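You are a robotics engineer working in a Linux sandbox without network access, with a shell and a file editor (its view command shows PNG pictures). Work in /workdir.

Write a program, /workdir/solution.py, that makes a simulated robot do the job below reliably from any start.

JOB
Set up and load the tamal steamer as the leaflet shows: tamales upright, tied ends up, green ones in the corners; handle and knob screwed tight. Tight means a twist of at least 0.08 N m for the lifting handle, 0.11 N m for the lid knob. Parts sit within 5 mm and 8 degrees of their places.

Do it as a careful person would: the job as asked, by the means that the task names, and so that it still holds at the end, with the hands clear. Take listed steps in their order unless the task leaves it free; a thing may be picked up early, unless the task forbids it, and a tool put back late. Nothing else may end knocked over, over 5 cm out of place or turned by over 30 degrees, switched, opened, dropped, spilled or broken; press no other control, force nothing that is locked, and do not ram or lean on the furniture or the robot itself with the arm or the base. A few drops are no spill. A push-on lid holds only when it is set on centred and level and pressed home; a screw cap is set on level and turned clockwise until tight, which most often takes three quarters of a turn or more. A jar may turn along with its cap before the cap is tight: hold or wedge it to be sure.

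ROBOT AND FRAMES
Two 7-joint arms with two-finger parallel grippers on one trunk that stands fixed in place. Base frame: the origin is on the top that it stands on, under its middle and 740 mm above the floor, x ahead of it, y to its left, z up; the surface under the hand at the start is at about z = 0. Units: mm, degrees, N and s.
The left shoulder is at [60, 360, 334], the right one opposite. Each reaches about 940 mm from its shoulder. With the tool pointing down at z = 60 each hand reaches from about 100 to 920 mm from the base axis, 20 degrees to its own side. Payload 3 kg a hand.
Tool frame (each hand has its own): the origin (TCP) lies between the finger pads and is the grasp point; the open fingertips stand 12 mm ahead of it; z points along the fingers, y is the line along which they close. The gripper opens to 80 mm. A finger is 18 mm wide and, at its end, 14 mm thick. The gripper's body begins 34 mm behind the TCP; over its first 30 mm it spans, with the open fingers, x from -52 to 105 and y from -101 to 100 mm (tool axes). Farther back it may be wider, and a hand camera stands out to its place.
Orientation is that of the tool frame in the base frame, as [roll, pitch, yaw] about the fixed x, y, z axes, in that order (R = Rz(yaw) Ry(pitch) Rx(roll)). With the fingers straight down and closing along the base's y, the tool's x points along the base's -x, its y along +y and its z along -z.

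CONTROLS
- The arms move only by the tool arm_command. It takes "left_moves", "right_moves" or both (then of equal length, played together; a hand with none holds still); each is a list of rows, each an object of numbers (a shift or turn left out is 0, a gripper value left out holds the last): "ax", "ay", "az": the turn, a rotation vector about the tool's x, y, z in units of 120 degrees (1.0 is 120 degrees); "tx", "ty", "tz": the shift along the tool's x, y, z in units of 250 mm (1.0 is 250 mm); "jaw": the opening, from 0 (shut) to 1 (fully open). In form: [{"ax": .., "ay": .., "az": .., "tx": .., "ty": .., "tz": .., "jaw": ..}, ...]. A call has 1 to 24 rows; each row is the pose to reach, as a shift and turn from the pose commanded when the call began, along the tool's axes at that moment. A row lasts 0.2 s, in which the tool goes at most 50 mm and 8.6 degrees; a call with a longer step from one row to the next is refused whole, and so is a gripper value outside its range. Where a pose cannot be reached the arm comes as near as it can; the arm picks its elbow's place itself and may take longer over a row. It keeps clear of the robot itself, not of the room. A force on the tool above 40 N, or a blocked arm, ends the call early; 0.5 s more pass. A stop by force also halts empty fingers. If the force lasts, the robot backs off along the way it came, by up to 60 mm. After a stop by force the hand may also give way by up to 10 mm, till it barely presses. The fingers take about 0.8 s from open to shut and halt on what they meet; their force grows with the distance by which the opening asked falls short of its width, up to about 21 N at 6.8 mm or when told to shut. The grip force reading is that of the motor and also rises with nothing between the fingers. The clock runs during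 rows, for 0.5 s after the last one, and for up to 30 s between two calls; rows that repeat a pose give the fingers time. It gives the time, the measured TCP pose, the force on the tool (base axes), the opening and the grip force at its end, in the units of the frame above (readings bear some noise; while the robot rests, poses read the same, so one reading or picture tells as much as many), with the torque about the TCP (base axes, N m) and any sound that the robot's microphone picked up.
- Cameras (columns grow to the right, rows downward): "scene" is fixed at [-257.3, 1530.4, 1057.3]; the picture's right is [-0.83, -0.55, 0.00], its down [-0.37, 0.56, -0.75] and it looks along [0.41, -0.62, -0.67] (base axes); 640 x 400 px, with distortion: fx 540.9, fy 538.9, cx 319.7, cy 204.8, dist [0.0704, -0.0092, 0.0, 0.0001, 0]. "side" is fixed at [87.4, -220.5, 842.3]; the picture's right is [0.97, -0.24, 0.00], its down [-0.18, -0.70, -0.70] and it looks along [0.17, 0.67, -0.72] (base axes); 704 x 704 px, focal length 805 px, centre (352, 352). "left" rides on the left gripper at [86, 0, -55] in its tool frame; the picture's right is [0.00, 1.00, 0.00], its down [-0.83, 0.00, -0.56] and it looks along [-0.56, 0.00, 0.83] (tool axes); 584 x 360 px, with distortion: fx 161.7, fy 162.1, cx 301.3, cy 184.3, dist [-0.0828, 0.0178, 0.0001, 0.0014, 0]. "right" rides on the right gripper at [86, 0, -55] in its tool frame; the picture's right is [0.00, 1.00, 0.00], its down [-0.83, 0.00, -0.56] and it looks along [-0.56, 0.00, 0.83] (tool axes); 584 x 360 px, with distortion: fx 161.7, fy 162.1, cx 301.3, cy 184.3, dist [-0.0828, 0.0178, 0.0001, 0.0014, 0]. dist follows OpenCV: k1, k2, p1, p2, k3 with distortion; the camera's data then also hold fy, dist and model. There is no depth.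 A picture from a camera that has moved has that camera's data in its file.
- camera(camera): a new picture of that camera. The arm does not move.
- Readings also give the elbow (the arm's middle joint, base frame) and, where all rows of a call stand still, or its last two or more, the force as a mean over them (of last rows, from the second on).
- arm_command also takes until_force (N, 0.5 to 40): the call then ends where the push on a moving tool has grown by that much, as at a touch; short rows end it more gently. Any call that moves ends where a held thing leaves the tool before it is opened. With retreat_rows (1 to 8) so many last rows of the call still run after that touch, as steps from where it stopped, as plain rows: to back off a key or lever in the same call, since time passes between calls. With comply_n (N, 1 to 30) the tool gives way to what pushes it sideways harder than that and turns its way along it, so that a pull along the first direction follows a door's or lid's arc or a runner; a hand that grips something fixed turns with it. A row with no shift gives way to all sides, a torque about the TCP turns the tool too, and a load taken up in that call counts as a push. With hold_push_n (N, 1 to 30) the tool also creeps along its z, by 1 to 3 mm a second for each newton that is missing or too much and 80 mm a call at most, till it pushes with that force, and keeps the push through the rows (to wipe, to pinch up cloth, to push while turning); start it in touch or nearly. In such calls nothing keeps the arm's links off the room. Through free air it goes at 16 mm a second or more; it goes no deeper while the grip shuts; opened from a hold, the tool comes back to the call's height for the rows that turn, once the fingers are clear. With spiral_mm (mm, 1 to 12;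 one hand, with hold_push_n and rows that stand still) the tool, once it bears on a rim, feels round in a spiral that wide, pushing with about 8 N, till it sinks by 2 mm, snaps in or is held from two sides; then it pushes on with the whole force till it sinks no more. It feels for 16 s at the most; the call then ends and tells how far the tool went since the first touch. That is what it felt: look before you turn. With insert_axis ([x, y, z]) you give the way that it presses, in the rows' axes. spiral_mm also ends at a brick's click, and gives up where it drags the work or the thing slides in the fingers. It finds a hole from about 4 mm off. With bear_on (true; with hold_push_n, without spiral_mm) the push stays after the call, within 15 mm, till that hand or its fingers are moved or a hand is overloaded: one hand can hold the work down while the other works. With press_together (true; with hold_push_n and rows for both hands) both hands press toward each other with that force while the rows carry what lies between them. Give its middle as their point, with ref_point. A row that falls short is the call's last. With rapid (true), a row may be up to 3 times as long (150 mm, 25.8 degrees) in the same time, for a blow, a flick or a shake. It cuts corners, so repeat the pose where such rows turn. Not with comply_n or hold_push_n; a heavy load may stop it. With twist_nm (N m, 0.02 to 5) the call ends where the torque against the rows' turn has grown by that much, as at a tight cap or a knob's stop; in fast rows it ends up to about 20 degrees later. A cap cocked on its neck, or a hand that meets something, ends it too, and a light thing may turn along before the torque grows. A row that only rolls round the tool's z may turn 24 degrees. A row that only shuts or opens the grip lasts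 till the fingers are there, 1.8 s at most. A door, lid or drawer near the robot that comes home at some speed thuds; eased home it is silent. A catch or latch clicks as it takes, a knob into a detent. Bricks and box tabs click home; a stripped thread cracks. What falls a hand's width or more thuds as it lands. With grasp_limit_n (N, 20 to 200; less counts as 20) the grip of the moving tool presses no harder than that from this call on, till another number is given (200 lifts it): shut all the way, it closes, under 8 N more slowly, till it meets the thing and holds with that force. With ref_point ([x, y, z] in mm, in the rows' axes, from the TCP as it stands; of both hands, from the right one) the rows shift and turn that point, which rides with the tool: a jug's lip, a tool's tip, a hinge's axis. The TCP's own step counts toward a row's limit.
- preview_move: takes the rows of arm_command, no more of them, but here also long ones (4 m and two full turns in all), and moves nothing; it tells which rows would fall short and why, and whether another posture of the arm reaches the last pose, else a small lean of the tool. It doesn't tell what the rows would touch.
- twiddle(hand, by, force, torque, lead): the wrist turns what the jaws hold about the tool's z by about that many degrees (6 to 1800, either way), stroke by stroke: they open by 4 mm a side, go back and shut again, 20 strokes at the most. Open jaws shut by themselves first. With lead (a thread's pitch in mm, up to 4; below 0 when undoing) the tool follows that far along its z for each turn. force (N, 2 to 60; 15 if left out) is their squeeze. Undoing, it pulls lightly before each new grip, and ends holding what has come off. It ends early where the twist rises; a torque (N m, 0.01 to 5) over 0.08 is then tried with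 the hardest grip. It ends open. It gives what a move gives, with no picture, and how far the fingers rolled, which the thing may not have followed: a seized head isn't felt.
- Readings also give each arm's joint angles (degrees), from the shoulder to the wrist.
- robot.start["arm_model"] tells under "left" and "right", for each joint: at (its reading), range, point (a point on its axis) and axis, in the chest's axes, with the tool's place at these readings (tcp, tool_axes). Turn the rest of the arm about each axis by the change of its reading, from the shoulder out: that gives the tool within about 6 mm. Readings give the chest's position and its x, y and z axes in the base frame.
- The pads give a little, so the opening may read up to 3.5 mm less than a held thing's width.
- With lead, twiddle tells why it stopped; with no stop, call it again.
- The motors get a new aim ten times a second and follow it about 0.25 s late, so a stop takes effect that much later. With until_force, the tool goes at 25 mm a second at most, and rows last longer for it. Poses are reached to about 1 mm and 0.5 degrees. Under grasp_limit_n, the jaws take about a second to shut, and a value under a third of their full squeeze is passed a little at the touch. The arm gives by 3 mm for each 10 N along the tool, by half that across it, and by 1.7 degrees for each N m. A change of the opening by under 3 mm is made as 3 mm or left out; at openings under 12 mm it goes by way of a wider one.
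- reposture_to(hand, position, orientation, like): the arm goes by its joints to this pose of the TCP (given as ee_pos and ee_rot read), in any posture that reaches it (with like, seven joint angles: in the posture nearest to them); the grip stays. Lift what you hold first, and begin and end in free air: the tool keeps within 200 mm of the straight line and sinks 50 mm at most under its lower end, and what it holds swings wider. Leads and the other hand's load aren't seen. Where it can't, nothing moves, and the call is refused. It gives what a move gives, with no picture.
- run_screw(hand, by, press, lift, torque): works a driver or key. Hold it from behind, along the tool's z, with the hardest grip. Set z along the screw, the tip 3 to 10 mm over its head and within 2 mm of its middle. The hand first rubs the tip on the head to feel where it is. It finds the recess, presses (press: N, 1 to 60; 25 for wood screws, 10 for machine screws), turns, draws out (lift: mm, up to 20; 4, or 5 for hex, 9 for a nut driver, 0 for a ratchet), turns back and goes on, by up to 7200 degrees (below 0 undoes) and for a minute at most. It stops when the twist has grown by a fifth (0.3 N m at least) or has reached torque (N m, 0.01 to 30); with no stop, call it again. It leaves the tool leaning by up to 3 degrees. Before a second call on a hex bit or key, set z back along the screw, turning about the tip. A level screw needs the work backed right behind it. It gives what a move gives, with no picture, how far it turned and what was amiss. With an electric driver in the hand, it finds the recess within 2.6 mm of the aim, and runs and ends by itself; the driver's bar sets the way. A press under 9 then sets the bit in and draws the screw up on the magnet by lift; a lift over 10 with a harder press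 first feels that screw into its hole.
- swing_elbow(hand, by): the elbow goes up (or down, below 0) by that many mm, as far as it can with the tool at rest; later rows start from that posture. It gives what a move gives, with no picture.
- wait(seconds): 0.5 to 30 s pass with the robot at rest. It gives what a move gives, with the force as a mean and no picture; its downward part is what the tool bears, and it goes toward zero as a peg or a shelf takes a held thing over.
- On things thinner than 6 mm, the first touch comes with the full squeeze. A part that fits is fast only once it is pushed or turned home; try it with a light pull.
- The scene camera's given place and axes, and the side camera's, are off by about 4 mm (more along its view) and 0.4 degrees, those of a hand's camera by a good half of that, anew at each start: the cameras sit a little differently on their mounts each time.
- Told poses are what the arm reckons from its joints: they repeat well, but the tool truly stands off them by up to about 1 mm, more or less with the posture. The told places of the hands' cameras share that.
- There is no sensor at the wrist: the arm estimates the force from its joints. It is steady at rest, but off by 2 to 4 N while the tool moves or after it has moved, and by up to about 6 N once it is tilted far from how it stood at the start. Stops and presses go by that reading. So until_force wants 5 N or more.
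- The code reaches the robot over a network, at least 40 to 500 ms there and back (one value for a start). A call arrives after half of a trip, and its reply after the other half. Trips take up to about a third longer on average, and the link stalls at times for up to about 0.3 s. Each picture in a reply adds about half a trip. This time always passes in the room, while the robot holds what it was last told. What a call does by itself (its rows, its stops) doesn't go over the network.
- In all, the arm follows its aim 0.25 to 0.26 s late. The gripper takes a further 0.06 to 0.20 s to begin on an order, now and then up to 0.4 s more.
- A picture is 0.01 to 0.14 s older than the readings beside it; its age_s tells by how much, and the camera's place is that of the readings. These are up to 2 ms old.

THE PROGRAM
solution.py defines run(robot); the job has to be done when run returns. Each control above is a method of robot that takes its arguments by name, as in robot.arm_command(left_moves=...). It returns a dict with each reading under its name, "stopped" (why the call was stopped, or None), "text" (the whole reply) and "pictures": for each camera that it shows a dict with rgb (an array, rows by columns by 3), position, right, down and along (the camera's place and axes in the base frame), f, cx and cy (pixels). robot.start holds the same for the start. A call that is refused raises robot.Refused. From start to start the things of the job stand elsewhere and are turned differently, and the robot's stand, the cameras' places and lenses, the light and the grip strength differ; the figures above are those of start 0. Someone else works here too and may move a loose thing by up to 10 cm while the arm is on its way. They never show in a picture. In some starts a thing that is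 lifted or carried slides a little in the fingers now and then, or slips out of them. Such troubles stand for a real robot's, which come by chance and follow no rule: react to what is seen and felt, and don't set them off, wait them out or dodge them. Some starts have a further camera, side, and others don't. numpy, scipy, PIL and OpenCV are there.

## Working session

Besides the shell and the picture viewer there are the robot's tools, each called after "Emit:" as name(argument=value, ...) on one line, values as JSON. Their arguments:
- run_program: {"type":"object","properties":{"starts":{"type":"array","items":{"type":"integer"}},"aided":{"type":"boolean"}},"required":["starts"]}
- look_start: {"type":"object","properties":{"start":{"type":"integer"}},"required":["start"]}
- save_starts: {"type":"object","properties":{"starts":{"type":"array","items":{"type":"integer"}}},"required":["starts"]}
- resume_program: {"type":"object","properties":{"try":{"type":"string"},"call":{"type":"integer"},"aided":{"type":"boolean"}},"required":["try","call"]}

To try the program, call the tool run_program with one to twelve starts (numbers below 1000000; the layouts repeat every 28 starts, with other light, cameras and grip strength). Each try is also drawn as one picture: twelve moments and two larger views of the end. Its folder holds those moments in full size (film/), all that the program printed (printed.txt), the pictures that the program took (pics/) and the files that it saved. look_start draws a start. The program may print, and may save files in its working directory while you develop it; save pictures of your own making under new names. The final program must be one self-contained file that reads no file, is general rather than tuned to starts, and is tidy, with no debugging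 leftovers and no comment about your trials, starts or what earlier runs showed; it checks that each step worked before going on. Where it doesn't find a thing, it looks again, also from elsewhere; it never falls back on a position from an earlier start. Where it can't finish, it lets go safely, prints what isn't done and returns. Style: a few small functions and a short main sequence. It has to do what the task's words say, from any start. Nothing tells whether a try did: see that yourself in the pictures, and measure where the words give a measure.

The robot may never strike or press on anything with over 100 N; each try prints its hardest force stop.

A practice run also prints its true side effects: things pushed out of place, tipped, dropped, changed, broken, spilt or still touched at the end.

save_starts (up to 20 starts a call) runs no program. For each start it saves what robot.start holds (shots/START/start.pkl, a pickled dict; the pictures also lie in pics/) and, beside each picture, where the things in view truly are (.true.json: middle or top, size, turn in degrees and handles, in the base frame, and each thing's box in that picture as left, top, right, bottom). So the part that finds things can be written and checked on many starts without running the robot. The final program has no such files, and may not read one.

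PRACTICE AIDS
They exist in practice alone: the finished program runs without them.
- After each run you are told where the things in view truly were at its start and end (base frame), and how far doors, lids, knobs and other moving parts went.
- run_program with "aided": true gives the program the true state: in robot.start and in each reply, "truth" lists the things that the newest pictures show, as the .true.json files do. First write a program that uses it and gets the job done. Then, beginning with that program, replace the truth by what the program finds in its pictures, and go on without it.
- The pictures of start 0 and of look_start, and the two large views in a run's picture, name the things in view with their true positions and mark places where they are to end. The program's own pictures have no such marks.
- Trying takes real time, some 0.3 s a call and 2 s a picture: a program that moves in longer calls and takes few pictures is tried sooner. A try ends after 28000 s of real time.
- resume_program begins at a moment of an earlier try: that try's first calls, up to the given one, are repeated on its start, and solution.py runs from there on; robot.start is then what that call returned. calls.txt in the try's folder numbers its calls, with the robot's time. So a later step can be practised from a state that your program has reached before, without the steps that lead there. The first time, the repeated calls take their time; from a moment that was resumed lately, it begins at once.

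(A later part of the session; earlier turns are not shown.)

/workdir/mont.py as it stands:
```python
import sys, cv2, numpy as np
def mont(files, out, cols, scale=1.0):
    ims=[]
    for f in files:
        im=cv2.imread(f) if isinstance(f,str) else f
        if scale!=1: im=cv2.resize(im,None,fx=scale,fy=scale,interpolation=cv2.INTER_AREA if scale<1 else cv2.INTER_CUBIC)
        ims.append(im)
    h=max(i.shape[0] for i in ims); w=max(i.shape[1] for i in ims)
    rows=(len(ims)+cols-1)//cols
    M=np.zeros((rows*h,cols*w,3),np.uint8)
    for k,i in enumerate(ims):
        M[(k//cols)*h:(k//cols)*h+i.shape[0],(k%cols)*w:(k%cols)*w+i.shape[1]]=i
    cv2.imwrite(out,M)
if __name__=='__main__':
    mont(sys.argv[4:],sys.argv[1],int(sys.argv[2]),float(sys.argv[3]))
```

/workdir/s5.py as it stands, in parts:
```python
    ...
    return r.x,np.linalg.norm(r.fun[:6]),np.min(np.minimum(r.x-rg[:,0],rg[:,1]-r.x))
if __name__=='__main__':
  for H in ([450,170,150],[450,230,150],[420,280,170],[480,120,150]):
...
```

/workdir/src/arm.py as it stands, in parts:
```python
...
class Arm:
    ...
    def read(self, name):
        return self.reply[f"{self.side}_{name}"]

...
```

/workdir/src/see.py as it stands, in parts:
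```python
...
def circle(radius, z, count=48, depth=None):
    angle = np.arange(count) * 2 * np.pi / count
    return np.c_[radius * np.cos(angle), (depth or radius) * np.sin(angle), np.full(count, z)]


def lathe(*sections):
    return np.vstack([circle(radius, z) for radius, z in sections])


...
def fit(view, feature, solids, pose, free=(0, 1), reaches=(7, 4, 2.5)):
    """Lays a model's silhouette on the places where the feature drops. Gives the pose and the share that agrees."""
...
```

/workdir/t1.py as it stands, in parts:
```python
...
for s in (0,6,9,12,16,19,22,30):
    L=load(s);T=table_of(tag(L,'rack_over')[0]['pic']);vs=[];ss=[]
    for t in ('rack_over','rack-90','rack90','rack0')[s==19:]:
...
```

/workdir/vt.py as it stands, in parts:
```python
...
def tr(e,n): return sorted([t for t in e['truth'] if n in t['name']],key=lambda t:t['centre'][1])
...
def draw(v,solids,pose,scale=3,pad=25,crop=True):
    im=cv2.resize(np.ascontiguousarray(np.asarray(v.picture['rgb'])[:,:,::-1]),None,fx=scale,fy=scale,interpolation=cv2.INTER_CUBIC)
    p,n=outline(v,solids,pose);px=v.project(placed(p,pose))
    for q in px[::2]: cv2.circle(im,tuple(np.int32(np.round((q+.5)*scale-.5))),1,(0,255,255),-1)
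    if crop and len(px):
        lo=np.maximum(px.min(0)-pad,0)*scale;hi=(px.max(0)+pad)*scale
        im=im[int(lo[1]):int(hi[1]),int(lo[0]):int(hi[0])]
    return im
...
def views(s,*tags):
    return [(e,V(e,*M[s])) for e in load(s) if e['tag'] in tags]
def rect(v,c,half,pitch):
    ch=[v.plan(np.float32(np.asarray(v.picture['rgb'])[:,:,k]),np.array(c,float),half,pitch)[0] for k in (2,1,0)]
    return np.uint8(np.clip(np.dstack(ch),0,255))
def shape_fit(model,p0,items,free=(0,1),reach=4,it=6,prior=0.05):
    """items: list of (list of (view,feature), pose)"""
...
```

View /workdir/v/a.png

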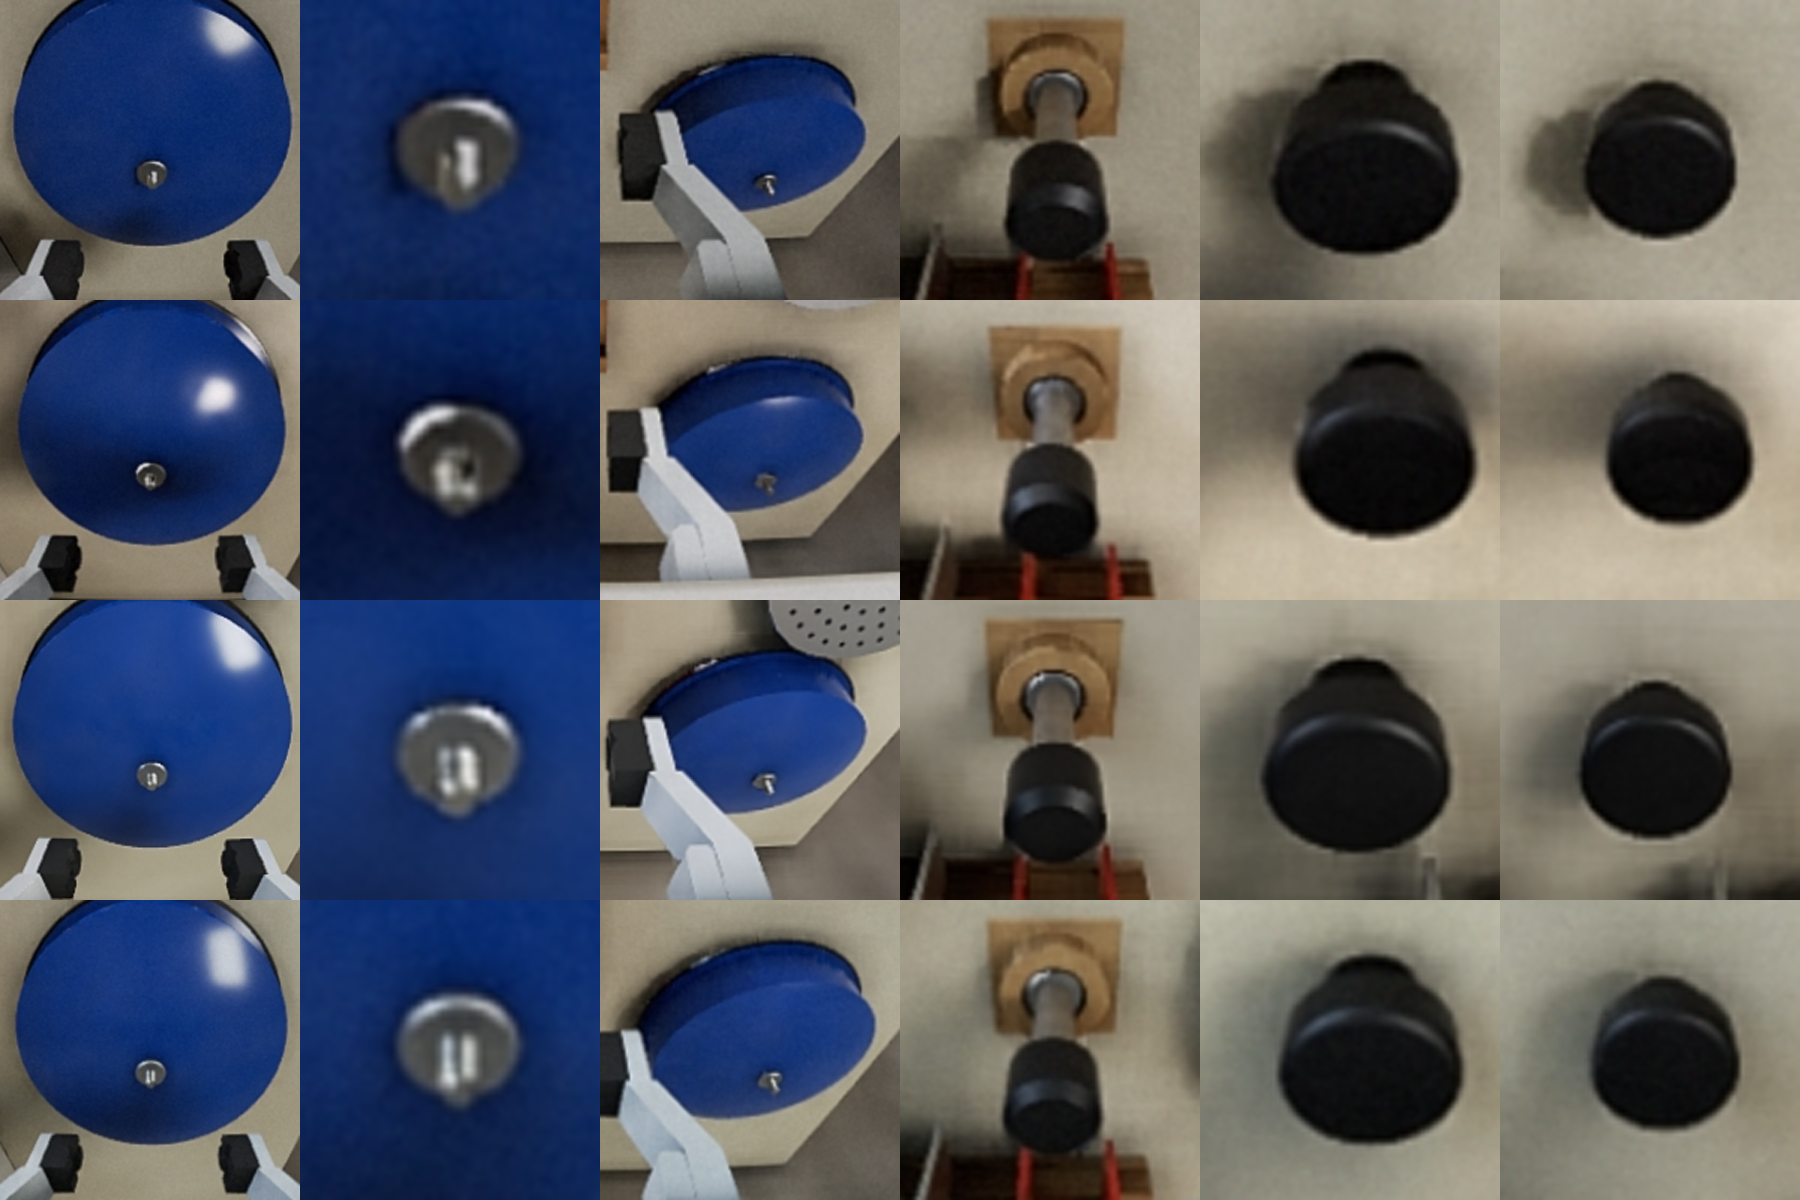

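```bash
cd /workdir && cat > t4.py <<'EOF'
from vt import *
np.set_printoptions(suppress=True)
ims=[]
def report(model,p0,items,free=(0,1),**k):
    p,poses,res=shape_fit(model,p0,items,free,**k);print(model.__name__,p.round(2),round(res,2))
    for (vf,q0),q in zip(items,poses):
        print('  ',(q-q0).round(1)[[0,1,3]],[(np.round((r-q)[list(free)],1).tolist(),round(float(a),2)) for r,a in [fit(v,f,model(p),q+[1.5,-1.5,0,0],free) for v,f in vf]])
    for v,f in items[0][0][:3]: 
        im=draw(v,model(p),poses[0],4,10);ims.append(cv2.resize(im,None,fx=300/max(im.shape),fy=300/max(im.shape)))
def lid(p): return [lathe((p[0],1),(p[0],p[1])),lathe((p[2],5),(p[2],p[3]),(70,p[4]),(10,54))]
def boss(p): return [lathe((p[0],p[1]-2),(p[0],p[1])),lathe((p[2],55),(p[2],p[3]))]
def handle(p): return [lathe((p[0],p[1]),(p[0],p[2]),(p[3],76))]
def knob(p): return [lathe((p[0],0),(p[0],14)),lathe((p[0],p[1]),(p[2],p[3]),(p[2],p[4]),(p[2]-1.5,p[4]+1.5))]
if __name__=='__main__':
    S=(0,6,19,22)
    it=lambda n,tags,f:[([(v,f(v)) for e,v in views(s,*tags)],np.r_[tr(views(s,tags[0])[0][0],n)[0]['centre'][:2],0,0]) for s in S]
    report(lid,[96,4,91,35,44],it('lid',('lid','divlow','B'),lambda v:-v.r))
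    report(boss,[9.5,57,3,68],it('lid',('lid','divlow','B'),lambda v:v.r-0.3*v.b))
    report(handle,[12,56,73,10],it('handle',('handle','rack_over','stand','small','knob'),lambda v:-v.g))
    items=[]
    for s in (0,6,9,12,16,19,22):
        ev=views(s,'knob','knob100','small','handle');items.append(([(v,-v.g) for e,v in ev[::-1]],np.r_[ev[-1][0]['pos'][:2],0,0]))
    report(knob,[9.5,12,16.5,20,27],items)
    mont(ims,'v/a.png',6)
EOF
python3 t4.py
```

```text
lid [96.08 11.57 85.49 42.41 48.62] 0.17
   [-0.7  0.7  0. ] [([1.0, 0.1], 0.99), ([2.8, 4.7], 0.86), ([0.0, -0.0], 1.0)]
   [0.3 0.3 0. ] [([0.5, 0.2], 0.92), ([1.1, 4.0], 0.97), ([0.0, -0.0], 0.94)]
   [0.2 0.2 0. ] [([-0.1, -0.2], 1.0), ([-0.0, 3.1], 0.69), ([0.0, 0.0], 0.94)]
   [-1.5  0.3  0. ] [([0.5, -0.6], 0.93), ([-0.7, -1.1], 0.81), ([-0.0, 0.1], 1.0)]Traceback (most recent call last):
  File "/workdir/t4.py", line 18, in <module>
    report(boss,[9.5,57,3,68],it('lid',('lid','divlow','B'),lambda v:v.r-0.3*v.b))
    ~~~~~~^^^^^^^^^^^^^^^^^^^^^^^^^^^^^^^^^^^^^^^^^^^^^^^^^^^^^^^^^^^^^^^^^^^^^^^^
  File "/workdir/t4.py", line 5, in report
    p,poses,res=shape_fit(model,p0,items,free,**k);print(model.__name__,p.round(2),round(res,2))
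                ~~~~~~~~~^^^^^^^^^^^^^^^^^^^^^^^^^
  File "/workdir/vt.py", line 37, in shape_fit
    pts,nor=outline2(v,big,poses[n]);px=v.project(placed(pts[:,:3],poses[n]));off,drop=steepest_drop(f,px,nor,reach if k<it-2 else 2.5)
                                                                                       ~~~~~~~~~~~~~^^^^^^^^^^^^^^^^^^^^^^^^^^^^^^^^^^^
  File "<string>", line 118, in steepest_drop
  File "<string>", line 6, in sample
ValueError: cannot reshape array of size 0 into shape (0,newaxis,2)
```

View /workdir/v/a.png

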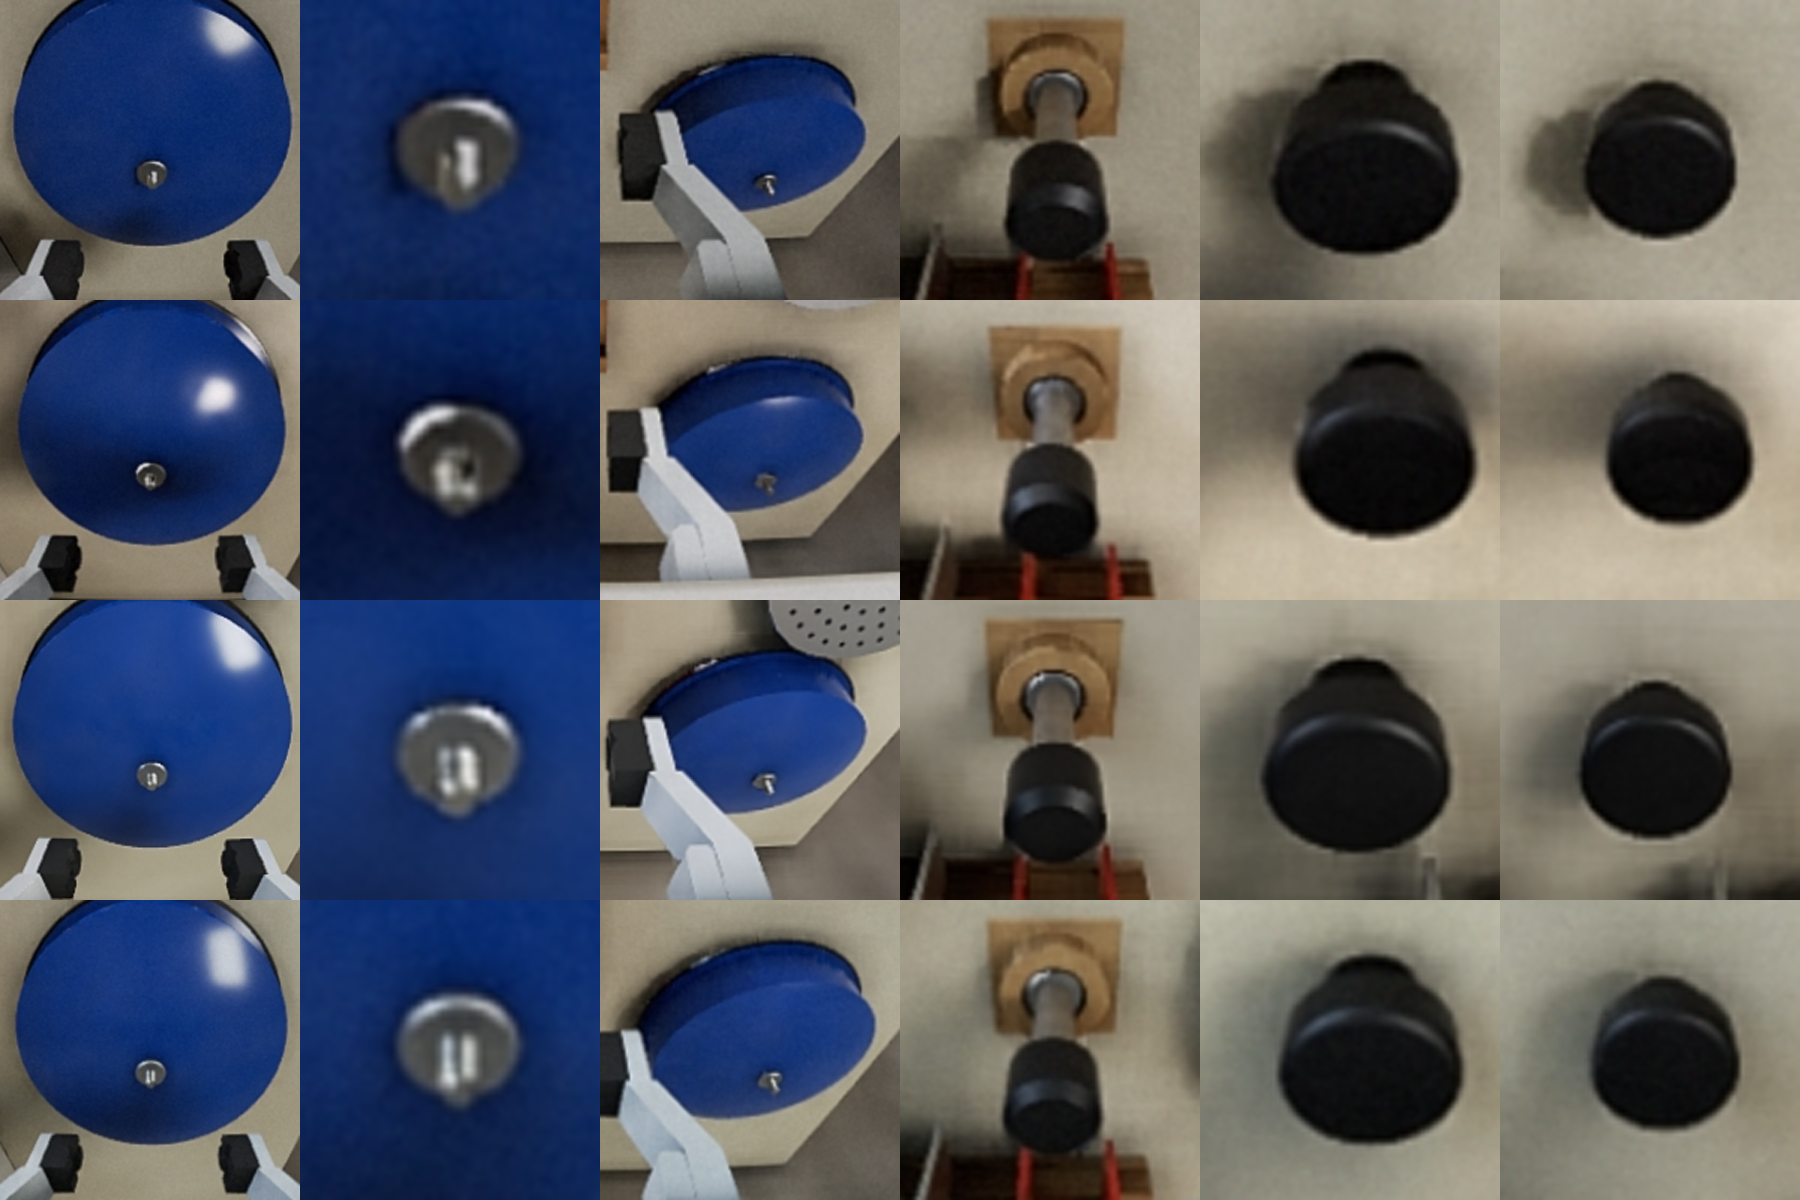

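```bash
cd /workdir && python3 - <<'EOF'
s=open('vt.py').read()
s=s.replace("pts,nor=outline2(v,big,poses[n]);px","pts,nor=outline2(v,big,poses[n])\n                if len(pts)<8: continue\n                px")
open('vt.py','w').write(s)
s=open('t4.py').read()
s=s.replace("def lid(p): return [lathe((p[0],1),(p[0],p[1])),lathe((p[2],5),(p[2],p[3]),(70,p[4]),(10,54))]","def lid(p): return [lathe((86,0),(p[0],p[1]-3),(p[0],p[1])),lathe((p[2],12),(p[2],p[3]),(10,54))]")
s=s.replace("[96,4,91,35,44]","[96,11,88,40]").replace("it('lid',('lid','divlow','B'),lambda v:v.r-0.3*v.b)","it('lid',('lid','stand','B'),lambda v:v.r-0.3*v.b)")
s=s.replace("im=draw(v,model(p),poses[0],4,10);","im=draw(v,model(p),poses[0],4,10);")
open('t4.py','w').write(s)
EOF
python3 t4.py
```

```text
lid [95.98 11.41 85.26 42.77] 0.16
   [-0.9  0.7  0. ] [([0.6, -0.8], 1.0), ([0.4, -0.6], 0.91), ([0.0, -0.0], 1.0)]
   [0.1 0.2 0. ] [([-0.1, -0.4], 0.92), ([-1.5, -0.7], 0.91), ([0.1, 0.0], 0.94)]
   [-0.   0.2  0. ] [([-0.6, -1.3], 1.0), ([-1.1, -1.9], 0.73), ([0.1, 0.1], 0.93)]
   [-1.7  0.3  0. ] [([-0.0, -1.4], 0.98), ([0.4, 1.0], 0.62), ([-0.0, 0.1], 1.0)]
boss [ 8.67 58.18  2.22 68.09] 0.16
   [-0.7  0.5  0. ] [([1.5, -1.5], 0.0), ([1.5, -1.5], 0.0), ([0.0, 0.0], 0.97)]
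   [0.3 0.1 0. ] [([1.5, -1.5], 0.0), ([1.5, -1.5], 0.0), ([0.1, -0.0], 0.97)]
   [0.4 0.3 0. ] [([1.5, -1.5], 0.0), ([1.5, -1.5], 0.0), ([0.1, 0.0], 1.0)]
   [-1.4  0.2  0. ] [([1.5, -1.5], 0.0), ([1.5, -1.5], 0.0), ([-0.1, 0.0], 1.0)]
handle [11.74 55.52 72.39  8.66] 0.18
   [0.6 0.7 0. ] [([-0.0, 0.4], 1.0), ([0.2, 0.2], 1.0), ([0.4, -0.3], 1.0), ([-0.3, 0.4], 0.94), ([0.2, -0.1], 1.0)]
   [ 1.4 -0.3  0. ] [([0.6, 0.6], 0.69), ([-0.2, -0.1], 1.0), ([0.1, 0.0], 1.0), ([-0.7, 0.4], 0.98), ([0.0, -0.7], 1.0)]
   [0.7 0.2 0. ] [([-0.4, -0.0], 1.0), ([0.2, -0.6], 1.0), ([0.3, -0.2], 1.0), ([0.7, 1.0], 0.97), ([-0.1, 0.3], 1.0)]
   [-0.6  0.1  0. ] [([0.1, 0.0], 0.99), ([-0.3, 0.0], 1.0), ([-0.1, 0.1], 1.0), ([1.5, -1.5], 0.0), ([0.0, -0.5], 1.0)]
knob [10.67 12.   16.54 15.4  25.95] 0.18
   [3.4 2.  0. ] [([-0.1, -0.0], 1.0), ([-0.4, 0.0], 1.0), ([0.1, -0.0], 1.0), ([0.1, -0.2], 1.0)]
   [0.1 5.4 0. ] [([-0.2, 0.1], 1.0), ([-0.4, -0.2], 1.0), ([0.5, 0.1], 0.96), ([0.3, -0.2], 0.97)]
   [ 0.5 -1.9  0. ] [([-0.5, 0.0], 1.0), ([-1.0, -0.4], 1.0), ([0.9, -0.0], 1.0), ([0.1, -0.1], 1.0)]
   [ 4.5 -1.1  0. ] [([1.7, 0.4], 1.0), ([1.0, 0.4], 1.0), ([-0.1, -0.1], 0.99), ([-0.3, 0.0], 1.0)]
   [ 3.3 -3.   0. ] [([-1.1, 0.3], 1.0), ([-0.2, 0.4], 0.93), ([0.1, -0.2], 0.99), ([0.0, 0.1], 1.0)]
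   [2.1 0.  0. ] [([0.1, 0.2], 0.99), ([0.1, -0.1], 1.0), ([-0.2, -0.0], 1.0), ([-0.3, -0.7], 1.0)]
   [1.2 2.8 0. ] [([-0.2, 0.0], 1.0), ([-0.3, 0.0], 1.0), ([0.3, 0.1], 1.0), ([0.0, -0.2], 1.0)]
```

```bash
cd /workdir && cat > t5.py <<'EOF'
from vt import *
np.set_printoptions(suppress=True)
def sec(*S): return np.vstack([circle(w,h-49,24,n)[:,[2,0,1]] for h,w,n in S])
def tamal(p):
    k=p[9]
    return [sec((p[10],p[0],p[0]*k),(8,p[1],p[1]*k),(45,p[2],p[2]*k),(60,p[3],p[3]*k),(70,p[4],p[4]*k),(p[11],p[5],p[5]*k)),sec((p[11],p[5],p[5]*k),(p[8],p[6],p[7]))]
ims=[]
for n,f in (('banana',lambda v:v.g-v.r),('corn',lambda v:v.g)):
    items=[]
    for s in (0,6,19,22):
        ev=views(s,'board','tamal')
        for t in tr(views(s,'A')[0][0],n)[:3]:
            items.append(([(v,f(v)) for e,v in ev],np.r_[t['centre'][:2],28.5,t['yaw']+90]))
    p,poses,res=shape_fit(tamal,[15,18,18,16,12,6,11,8,98,0.8,0,80],items,(0,1,3),prior=0.3);print(n,p.round(2),res)
    print(np.array([q-q0 for q,(_,q0) in zip(poses,items)]).round(1)[:,[0,1,3]].tolist())
    for k in (0,10):
        for v,f_ in items[k][0][:2]+items[k][0][2:]*(n=='corn'):
            im=draw(v,tamal(p),poses[k],6,10);ims.append(cv2.resize(im,None,fx=400/max(im.shape),fy=400/max(im.shape)))
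mont(ims,'v/a.png',5)
EOF
python3 t5.py
```

```text
banana [ 15.4   18.02  18.5   17.81  15.83   8.49  12.74  11.1  101.32   0.94
   3.92  82.81] 0.17751631183971567
[[-3.0, 1.2, 0.4], [-3.4, 1.2, 0.0], [-3.1, 0.9, 1.0], [-2.4, 0.7, -0.2], [-2.7, 0.8, -0.5], [-2.7, 1.1, -0.1], [-3.0, 0.5, 0.2], [-2.3, 0.2, -0.2], [-2.8, 0.6, 0.4], [-4.2, -0.1, -0.2], [-4.2, -0.2, -0.5], [-4.4, 0.5, -0.1]]
corn [ 16.32  18.29  18.83  17.79  15.69   8.35  13.3   10.22 100.52   0.88
   3.46  82.39] 0.1943648614648039
[[-2.3, 1.5, 0.1], [-2.4, 0.3, 0.3], [-2.1, 1.2, 0.5], [-1.2, -0.2, -0.2], [-1.1, 0.4, -0.1], [-1.7, 0.1, 0.1], [-2.8, 0.5, 0.2], [-2.7, 0.3, 0.1], [-2.4, 0.9, 0.3], [-3.2, 0.3, -0.4], [-2.9, -0.7, -0.2], [-3.1, 0.0, 0.0]]
```

```bash
cd /workdir && cat > t0.py <<'EOF'
from vt import *
ims=[]
for s in (0,6,9,12,19,22):
  for e,v in views(s,'stand','div')[:3]:
    im=rect(v,[340,751+50*(s==19),60],100,0.5)[:,50:350]
    ims.append(im)
mont([ims[k+3*j] for k in range(3) for j in range(6)],'v/a.png',6)
EOF
python3 t0.py
```

```text
(no output)
```

View /workdir/v/a.png

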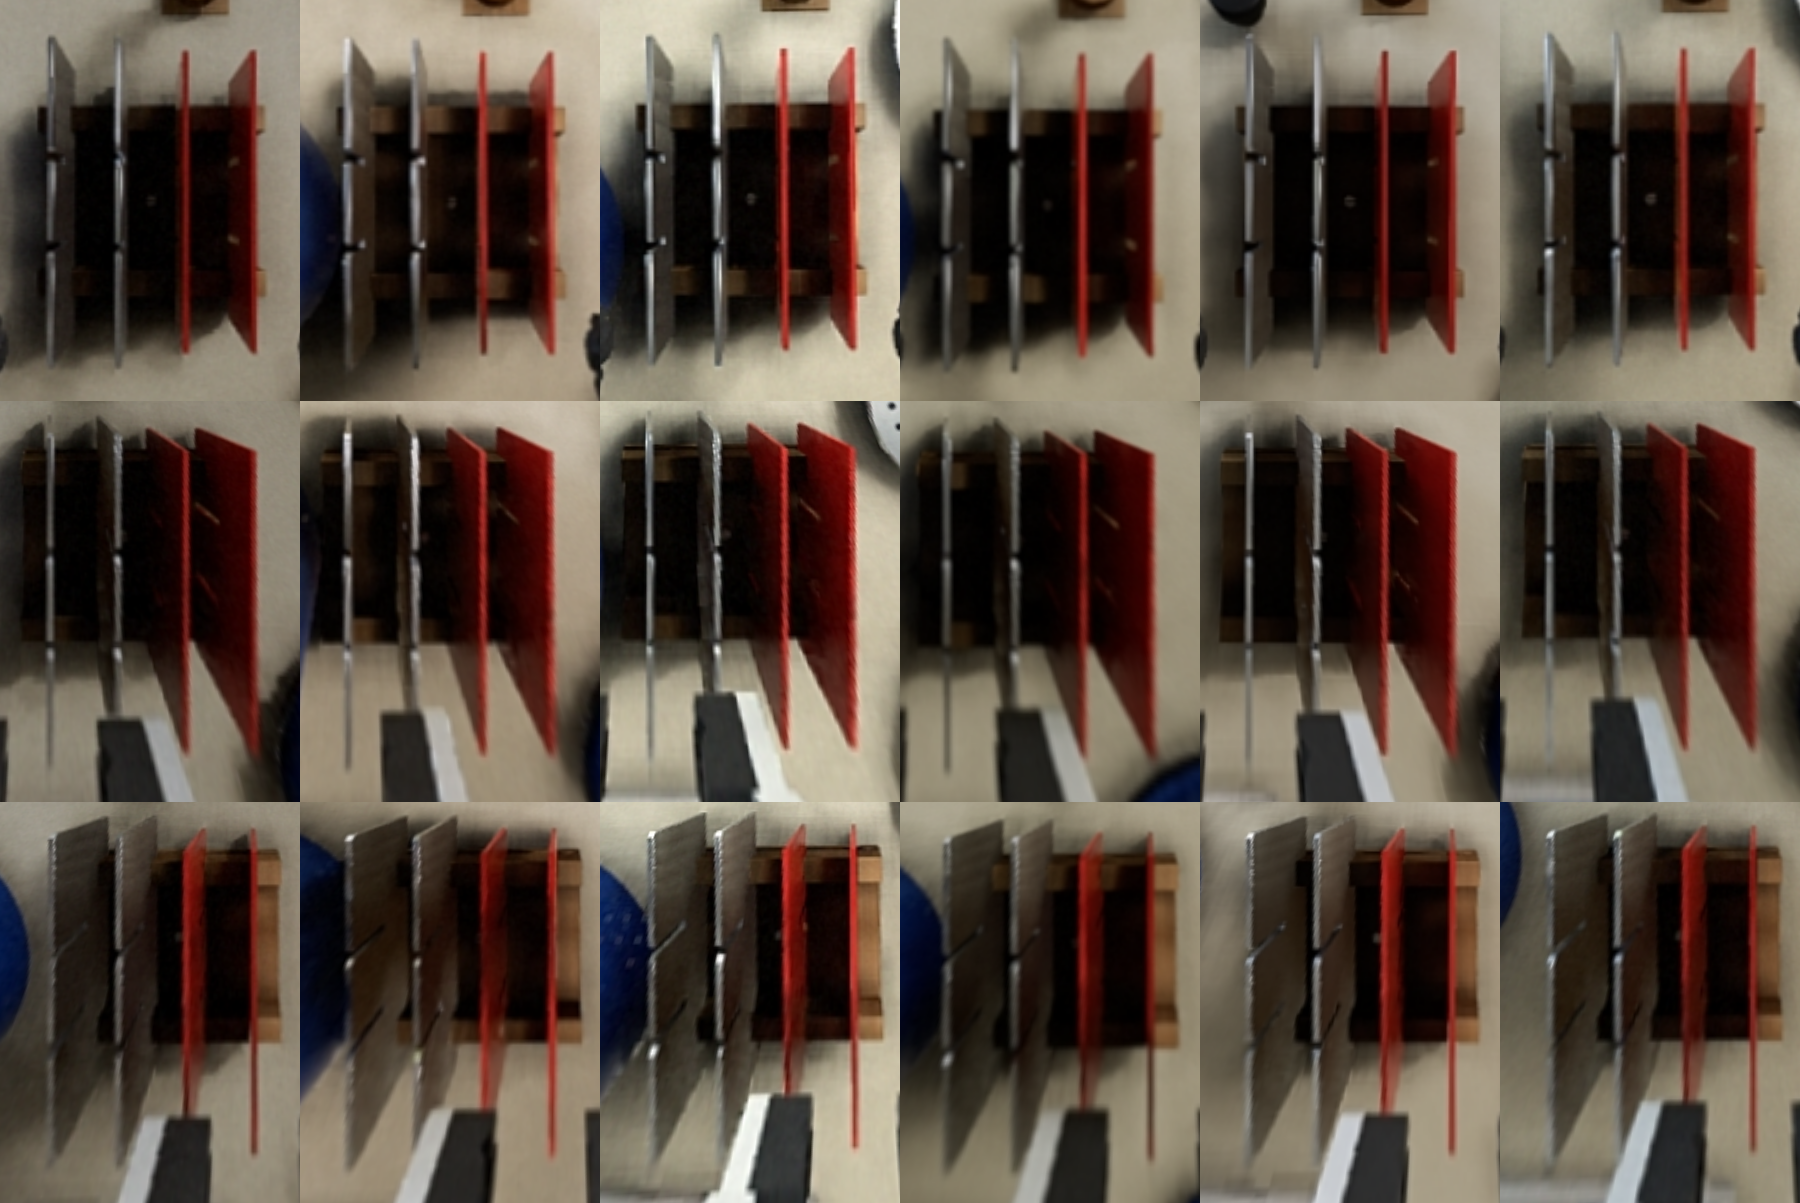

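```bash
cd /workdir && ls runs/011_start9 runs/020_start0; cut -c1-330 runs/011_start9/printed.txt | tail -32; tail -15 runs/020_start0/printed.txt | cut -c1-330
```

```text
runs/011_start9:
calls.txt
film
film.png
pics
printed.txt
solution.py

runs/020_start0:
calls.txt
film
film.png
pics
printed.txt
solution.py
over t 307.2 cmd [400. 170. 220.] pos [399.5, 170.1, 220.2] [-179.9, 0.1, 180.0] F [-1.6, 0.5, -0.3] T [0.09, -0.05, 0.11] w 80.0 0.0 [46.2, 21.2, 12.1, 107.5, -5.7, 51.9, 61.1]
{'name': 'banana-leaf tamal', 'centre': [327.0, 171.0, 28.0], 'size': [36.0, 29.0, 98.0], 'yaw': -96.0, 'tilt': 90, 'foot_top_z': [14.0, 43.0]}
at t 310.7 cmd [318.  171.9  30. ] pos [317.9, 172.0, 30.3] [179.9, 19.9, 174.0] F [-0.7, -0.8, -0.6] T [-0.14, -0.22, 0.12] w 51.8 0.2 [68.3, 36.1, -3.0, 117.3, -41.7, 26.2, 109.6]
   TRUE banana-leaf tamal [361.0, 372.0, 28.0] -103.0 90 [14.0, 43.0]
   TRUE banana-leaf tamal [350.0, 307.0, 28.0] -98.0 90 [14.0, 43.0]
   TRUE banana-leaf tamal [338.0, 236.0, 28.0] -101.0 90 [14.0, 43.0]
   TRUE banana-leaf tamal [327.0, 171.0, 28.0] -96.0 90 [14.0, 43.0]
jaw40 t 311.9 cmd [318.  171.9  30. ] pos [317.7, 171.8, 30.3] [179.9, 19.9, 174.0] F [-0.6, -0.8, -0.8] T [-0.15, -0.21, 0.12] w 40.0 0.0 
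jaw37 t 312.7 cmd [318.  171.9  30. ] pos [317.6, 171.8, 30.2] [180.0, 19.9, 174.0] F [-0.6, -0.8, -0.9] T [-0.14, -0.22, 0.12] w 37.1 0.1 
jaw35 t 314.0 cmd [318.  171.9  30. ] pos [317.7, 171.8, 30.2] [180.0, 19.9, 174.0] F [-0.5, -0.7, -0.7] T [-0.15, -0.22, 0.12] w 34.9 3.2 
jaw33 t 315.0 cmd [318.  171.9  30. ] pos [317.7, 171.9, 30.3] [180.0, 19.9, 174.0] F [-0.2, -0.4, -0.5] T [-0.12, -0.17, 0.11] w 34.2 5.8 
jaw30 t 316.0 cmd [318.  171.9  30. ] pos [317.6, 171.9, 30.5] [180.0, 19.9, 174.0] F [-0.6, -0.5, -0.4] T [-0.05, -0.15, 0.12] w 33.3 14.1 
lift t 317.2 cmd [318.  171.9 130. ] pos [317.7, 171.2, 130.1] [180.0, 19.9, 174.0] F [-1.1, 0.1, 0.1] T [-0.01, -0.07, -0.15] w 33.3 14.0 
   TRUE banana-leaf tamal [361.0, 372.0, 28.0] -103.0 90 [14.0, 43.0]
   TRUE banana-leaf tamal [350.0, 307.0, 28.0] -98.0 90 [14.0, 43.0]
   TRUE banana-leaf tamal [338.0, 236.0, 28.0] -101.0 90 [14.0, 43.0]
   TRUE banana-leaf tamal [327.0, 170.0, 128.0] -96.0 90 [114.0, 143.0]
STOP stopped in row 3 (right hand): the held thing left the tool; the commanded pose is now the
up t 318.6 cmd [353.4 170.4 148.2] pos [353.4, 170.4, 148.2] [176.1, 40.7, 175.9] F [-2.4, -0.1, -0.3] T [-0.02, -0.46, -0.24] w 29.4 0.1 [99.5, 26.6, -35.0, 122.7, -53.2, 28.5, 118.5]
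   TRUE banana-leaf tamal [361.0, 372.0, 28.0] -103.0 90 [14.0, 43.0]
   TRUE banana-leaf tamal [350.0, 307.0, 28.0] -98.0 90 [14.0, 43.0]
   TRUE banana-leaf tamal [338.0, 236.0, 28.0] -101.0 90 [14.0, 43.0]
   TRUE banana-leaf tamal [367.0, 165.0, 28.0] -89.0 90 [14.0, 43.0]
left t 322.8 cmd [470. 170. 350.] pos [468.6, 170.6, 351.1] [-179.8, 0.2, -165.0] F [0.2, 0.1, 0.4] T [0.03, -0.08, 0.07] w 80.0 0.0 [-30.5, -28.5, 49.7, 134.0, 23.4, 66.9, 21.0]
   TRUE banana-leaf tamal [361.0, 372.0, 28.0] -103.0 90 [14.0, 43.0]
   TRUE banana-leaf tamal [350.0, 307.0, 28.0] -98.0 90 [14.0, 43.0]
   TRUE banana-leaf tamal [338.0, 236.0, 28.0] -101.0 90 [14.0, 43.0]
   TRUE banana-leaf tamal [367.0, 165.0, 28.0] -89.0 90 [14.0, 43.0]
   TRUE tamal steamer pot [358.0, 552.0, 49.0] -101.0 0 [0.0, 98.0]
   TRUE domed steamer lid [359.0, 552.0, 124.0] -107.0 0 [90.0, 158.0]
167.6/-0.12 166.3/-0.09 164.7/-0.13 163.7/-0.07 163.7/-0.15 163.7/-0.16
   TRUE tamal steamer pot [358.0, 552.0, 49.0] -101.0 0 [0.0, 98.0]
   TRUE domed steamer lid [359.0, 552.0, 124.0] -108.0 0 [90.0, 158.0]
162.1/-0.21 160.5/-0.16 160.5/-0.06 ['stops so far: 1, the hardest at 40 N', 'stopped in row 5 (left hand): the force on the tool passed 160.5/-0.26 ['stops so far: 2, the hardest at 40 N', 'stopped in row 2 (left hand): the force on the tool passed 160.3/-0.01 ['stops so far: 3, the hardest at 40 N', 'stopped in row 5 (left han
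   TRUE tamal steamer pot [360.0, 554.0, 49.0] -104.0 0 [0.0, 98.0]
   TRUE domed steamer lid [360.0, 554.0, 124.0] -155.0 0 [90.0, 158.0]
160.6/-0.08 ['stops so far: 4, the hardest at 40 N'] 160.4/-0.25 ['stops so far: 5, the hardest at 40 N', 'stopped in row 5 (left hand): the force on the tool passed 160.3/-0.16 ['stops so far: 6, the hardest at 40 N', 'stopped in row 4 (left hand): the force on the tool passed 160.3/-0.03 ['stops so far: 7, the hardest at 40 N'
   TRUE tamal steamer pot [359.0, 553.0, 49.0] -105.0 0 [0.0, 98.0]
   TRUE domed steamer lid [359.0, 553.0, 124.0] 169.0 0 [90.0, 158.0]
160.5/-0.10 ['stops so far: 9, the hardest at 40 N'] 161.4/0.09 ['stops so far: 10, the hardest at 40 N', 'stopped in row 4 (left hand): the force on the tool passe 160.3/-0.12 ['stops so far: 11, the hardest at 40 N', 'stopped in row 2 (left hand): the force on the tool passe 160.3/-0.27 ['stops so far: 12, the hardest at 40 N'
   TRUE tamal steamer pot [361.0, 553.0, 49.0] -106.0 0 [0.0, 98.0]
   TRUE domed steamer lid [360.0, 553.0, 124.0] 150.0 0 [90.0, 158.0]
open t 182.0 cmd [359.1 551.8 162.7] pos [359.1, 551.8, 162.7] [179.9, 0.2, -40.1] F [1.6, -0.8, 0.6] T [-0.12, 0.29, -0.13] w 50.0 0.1 
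```

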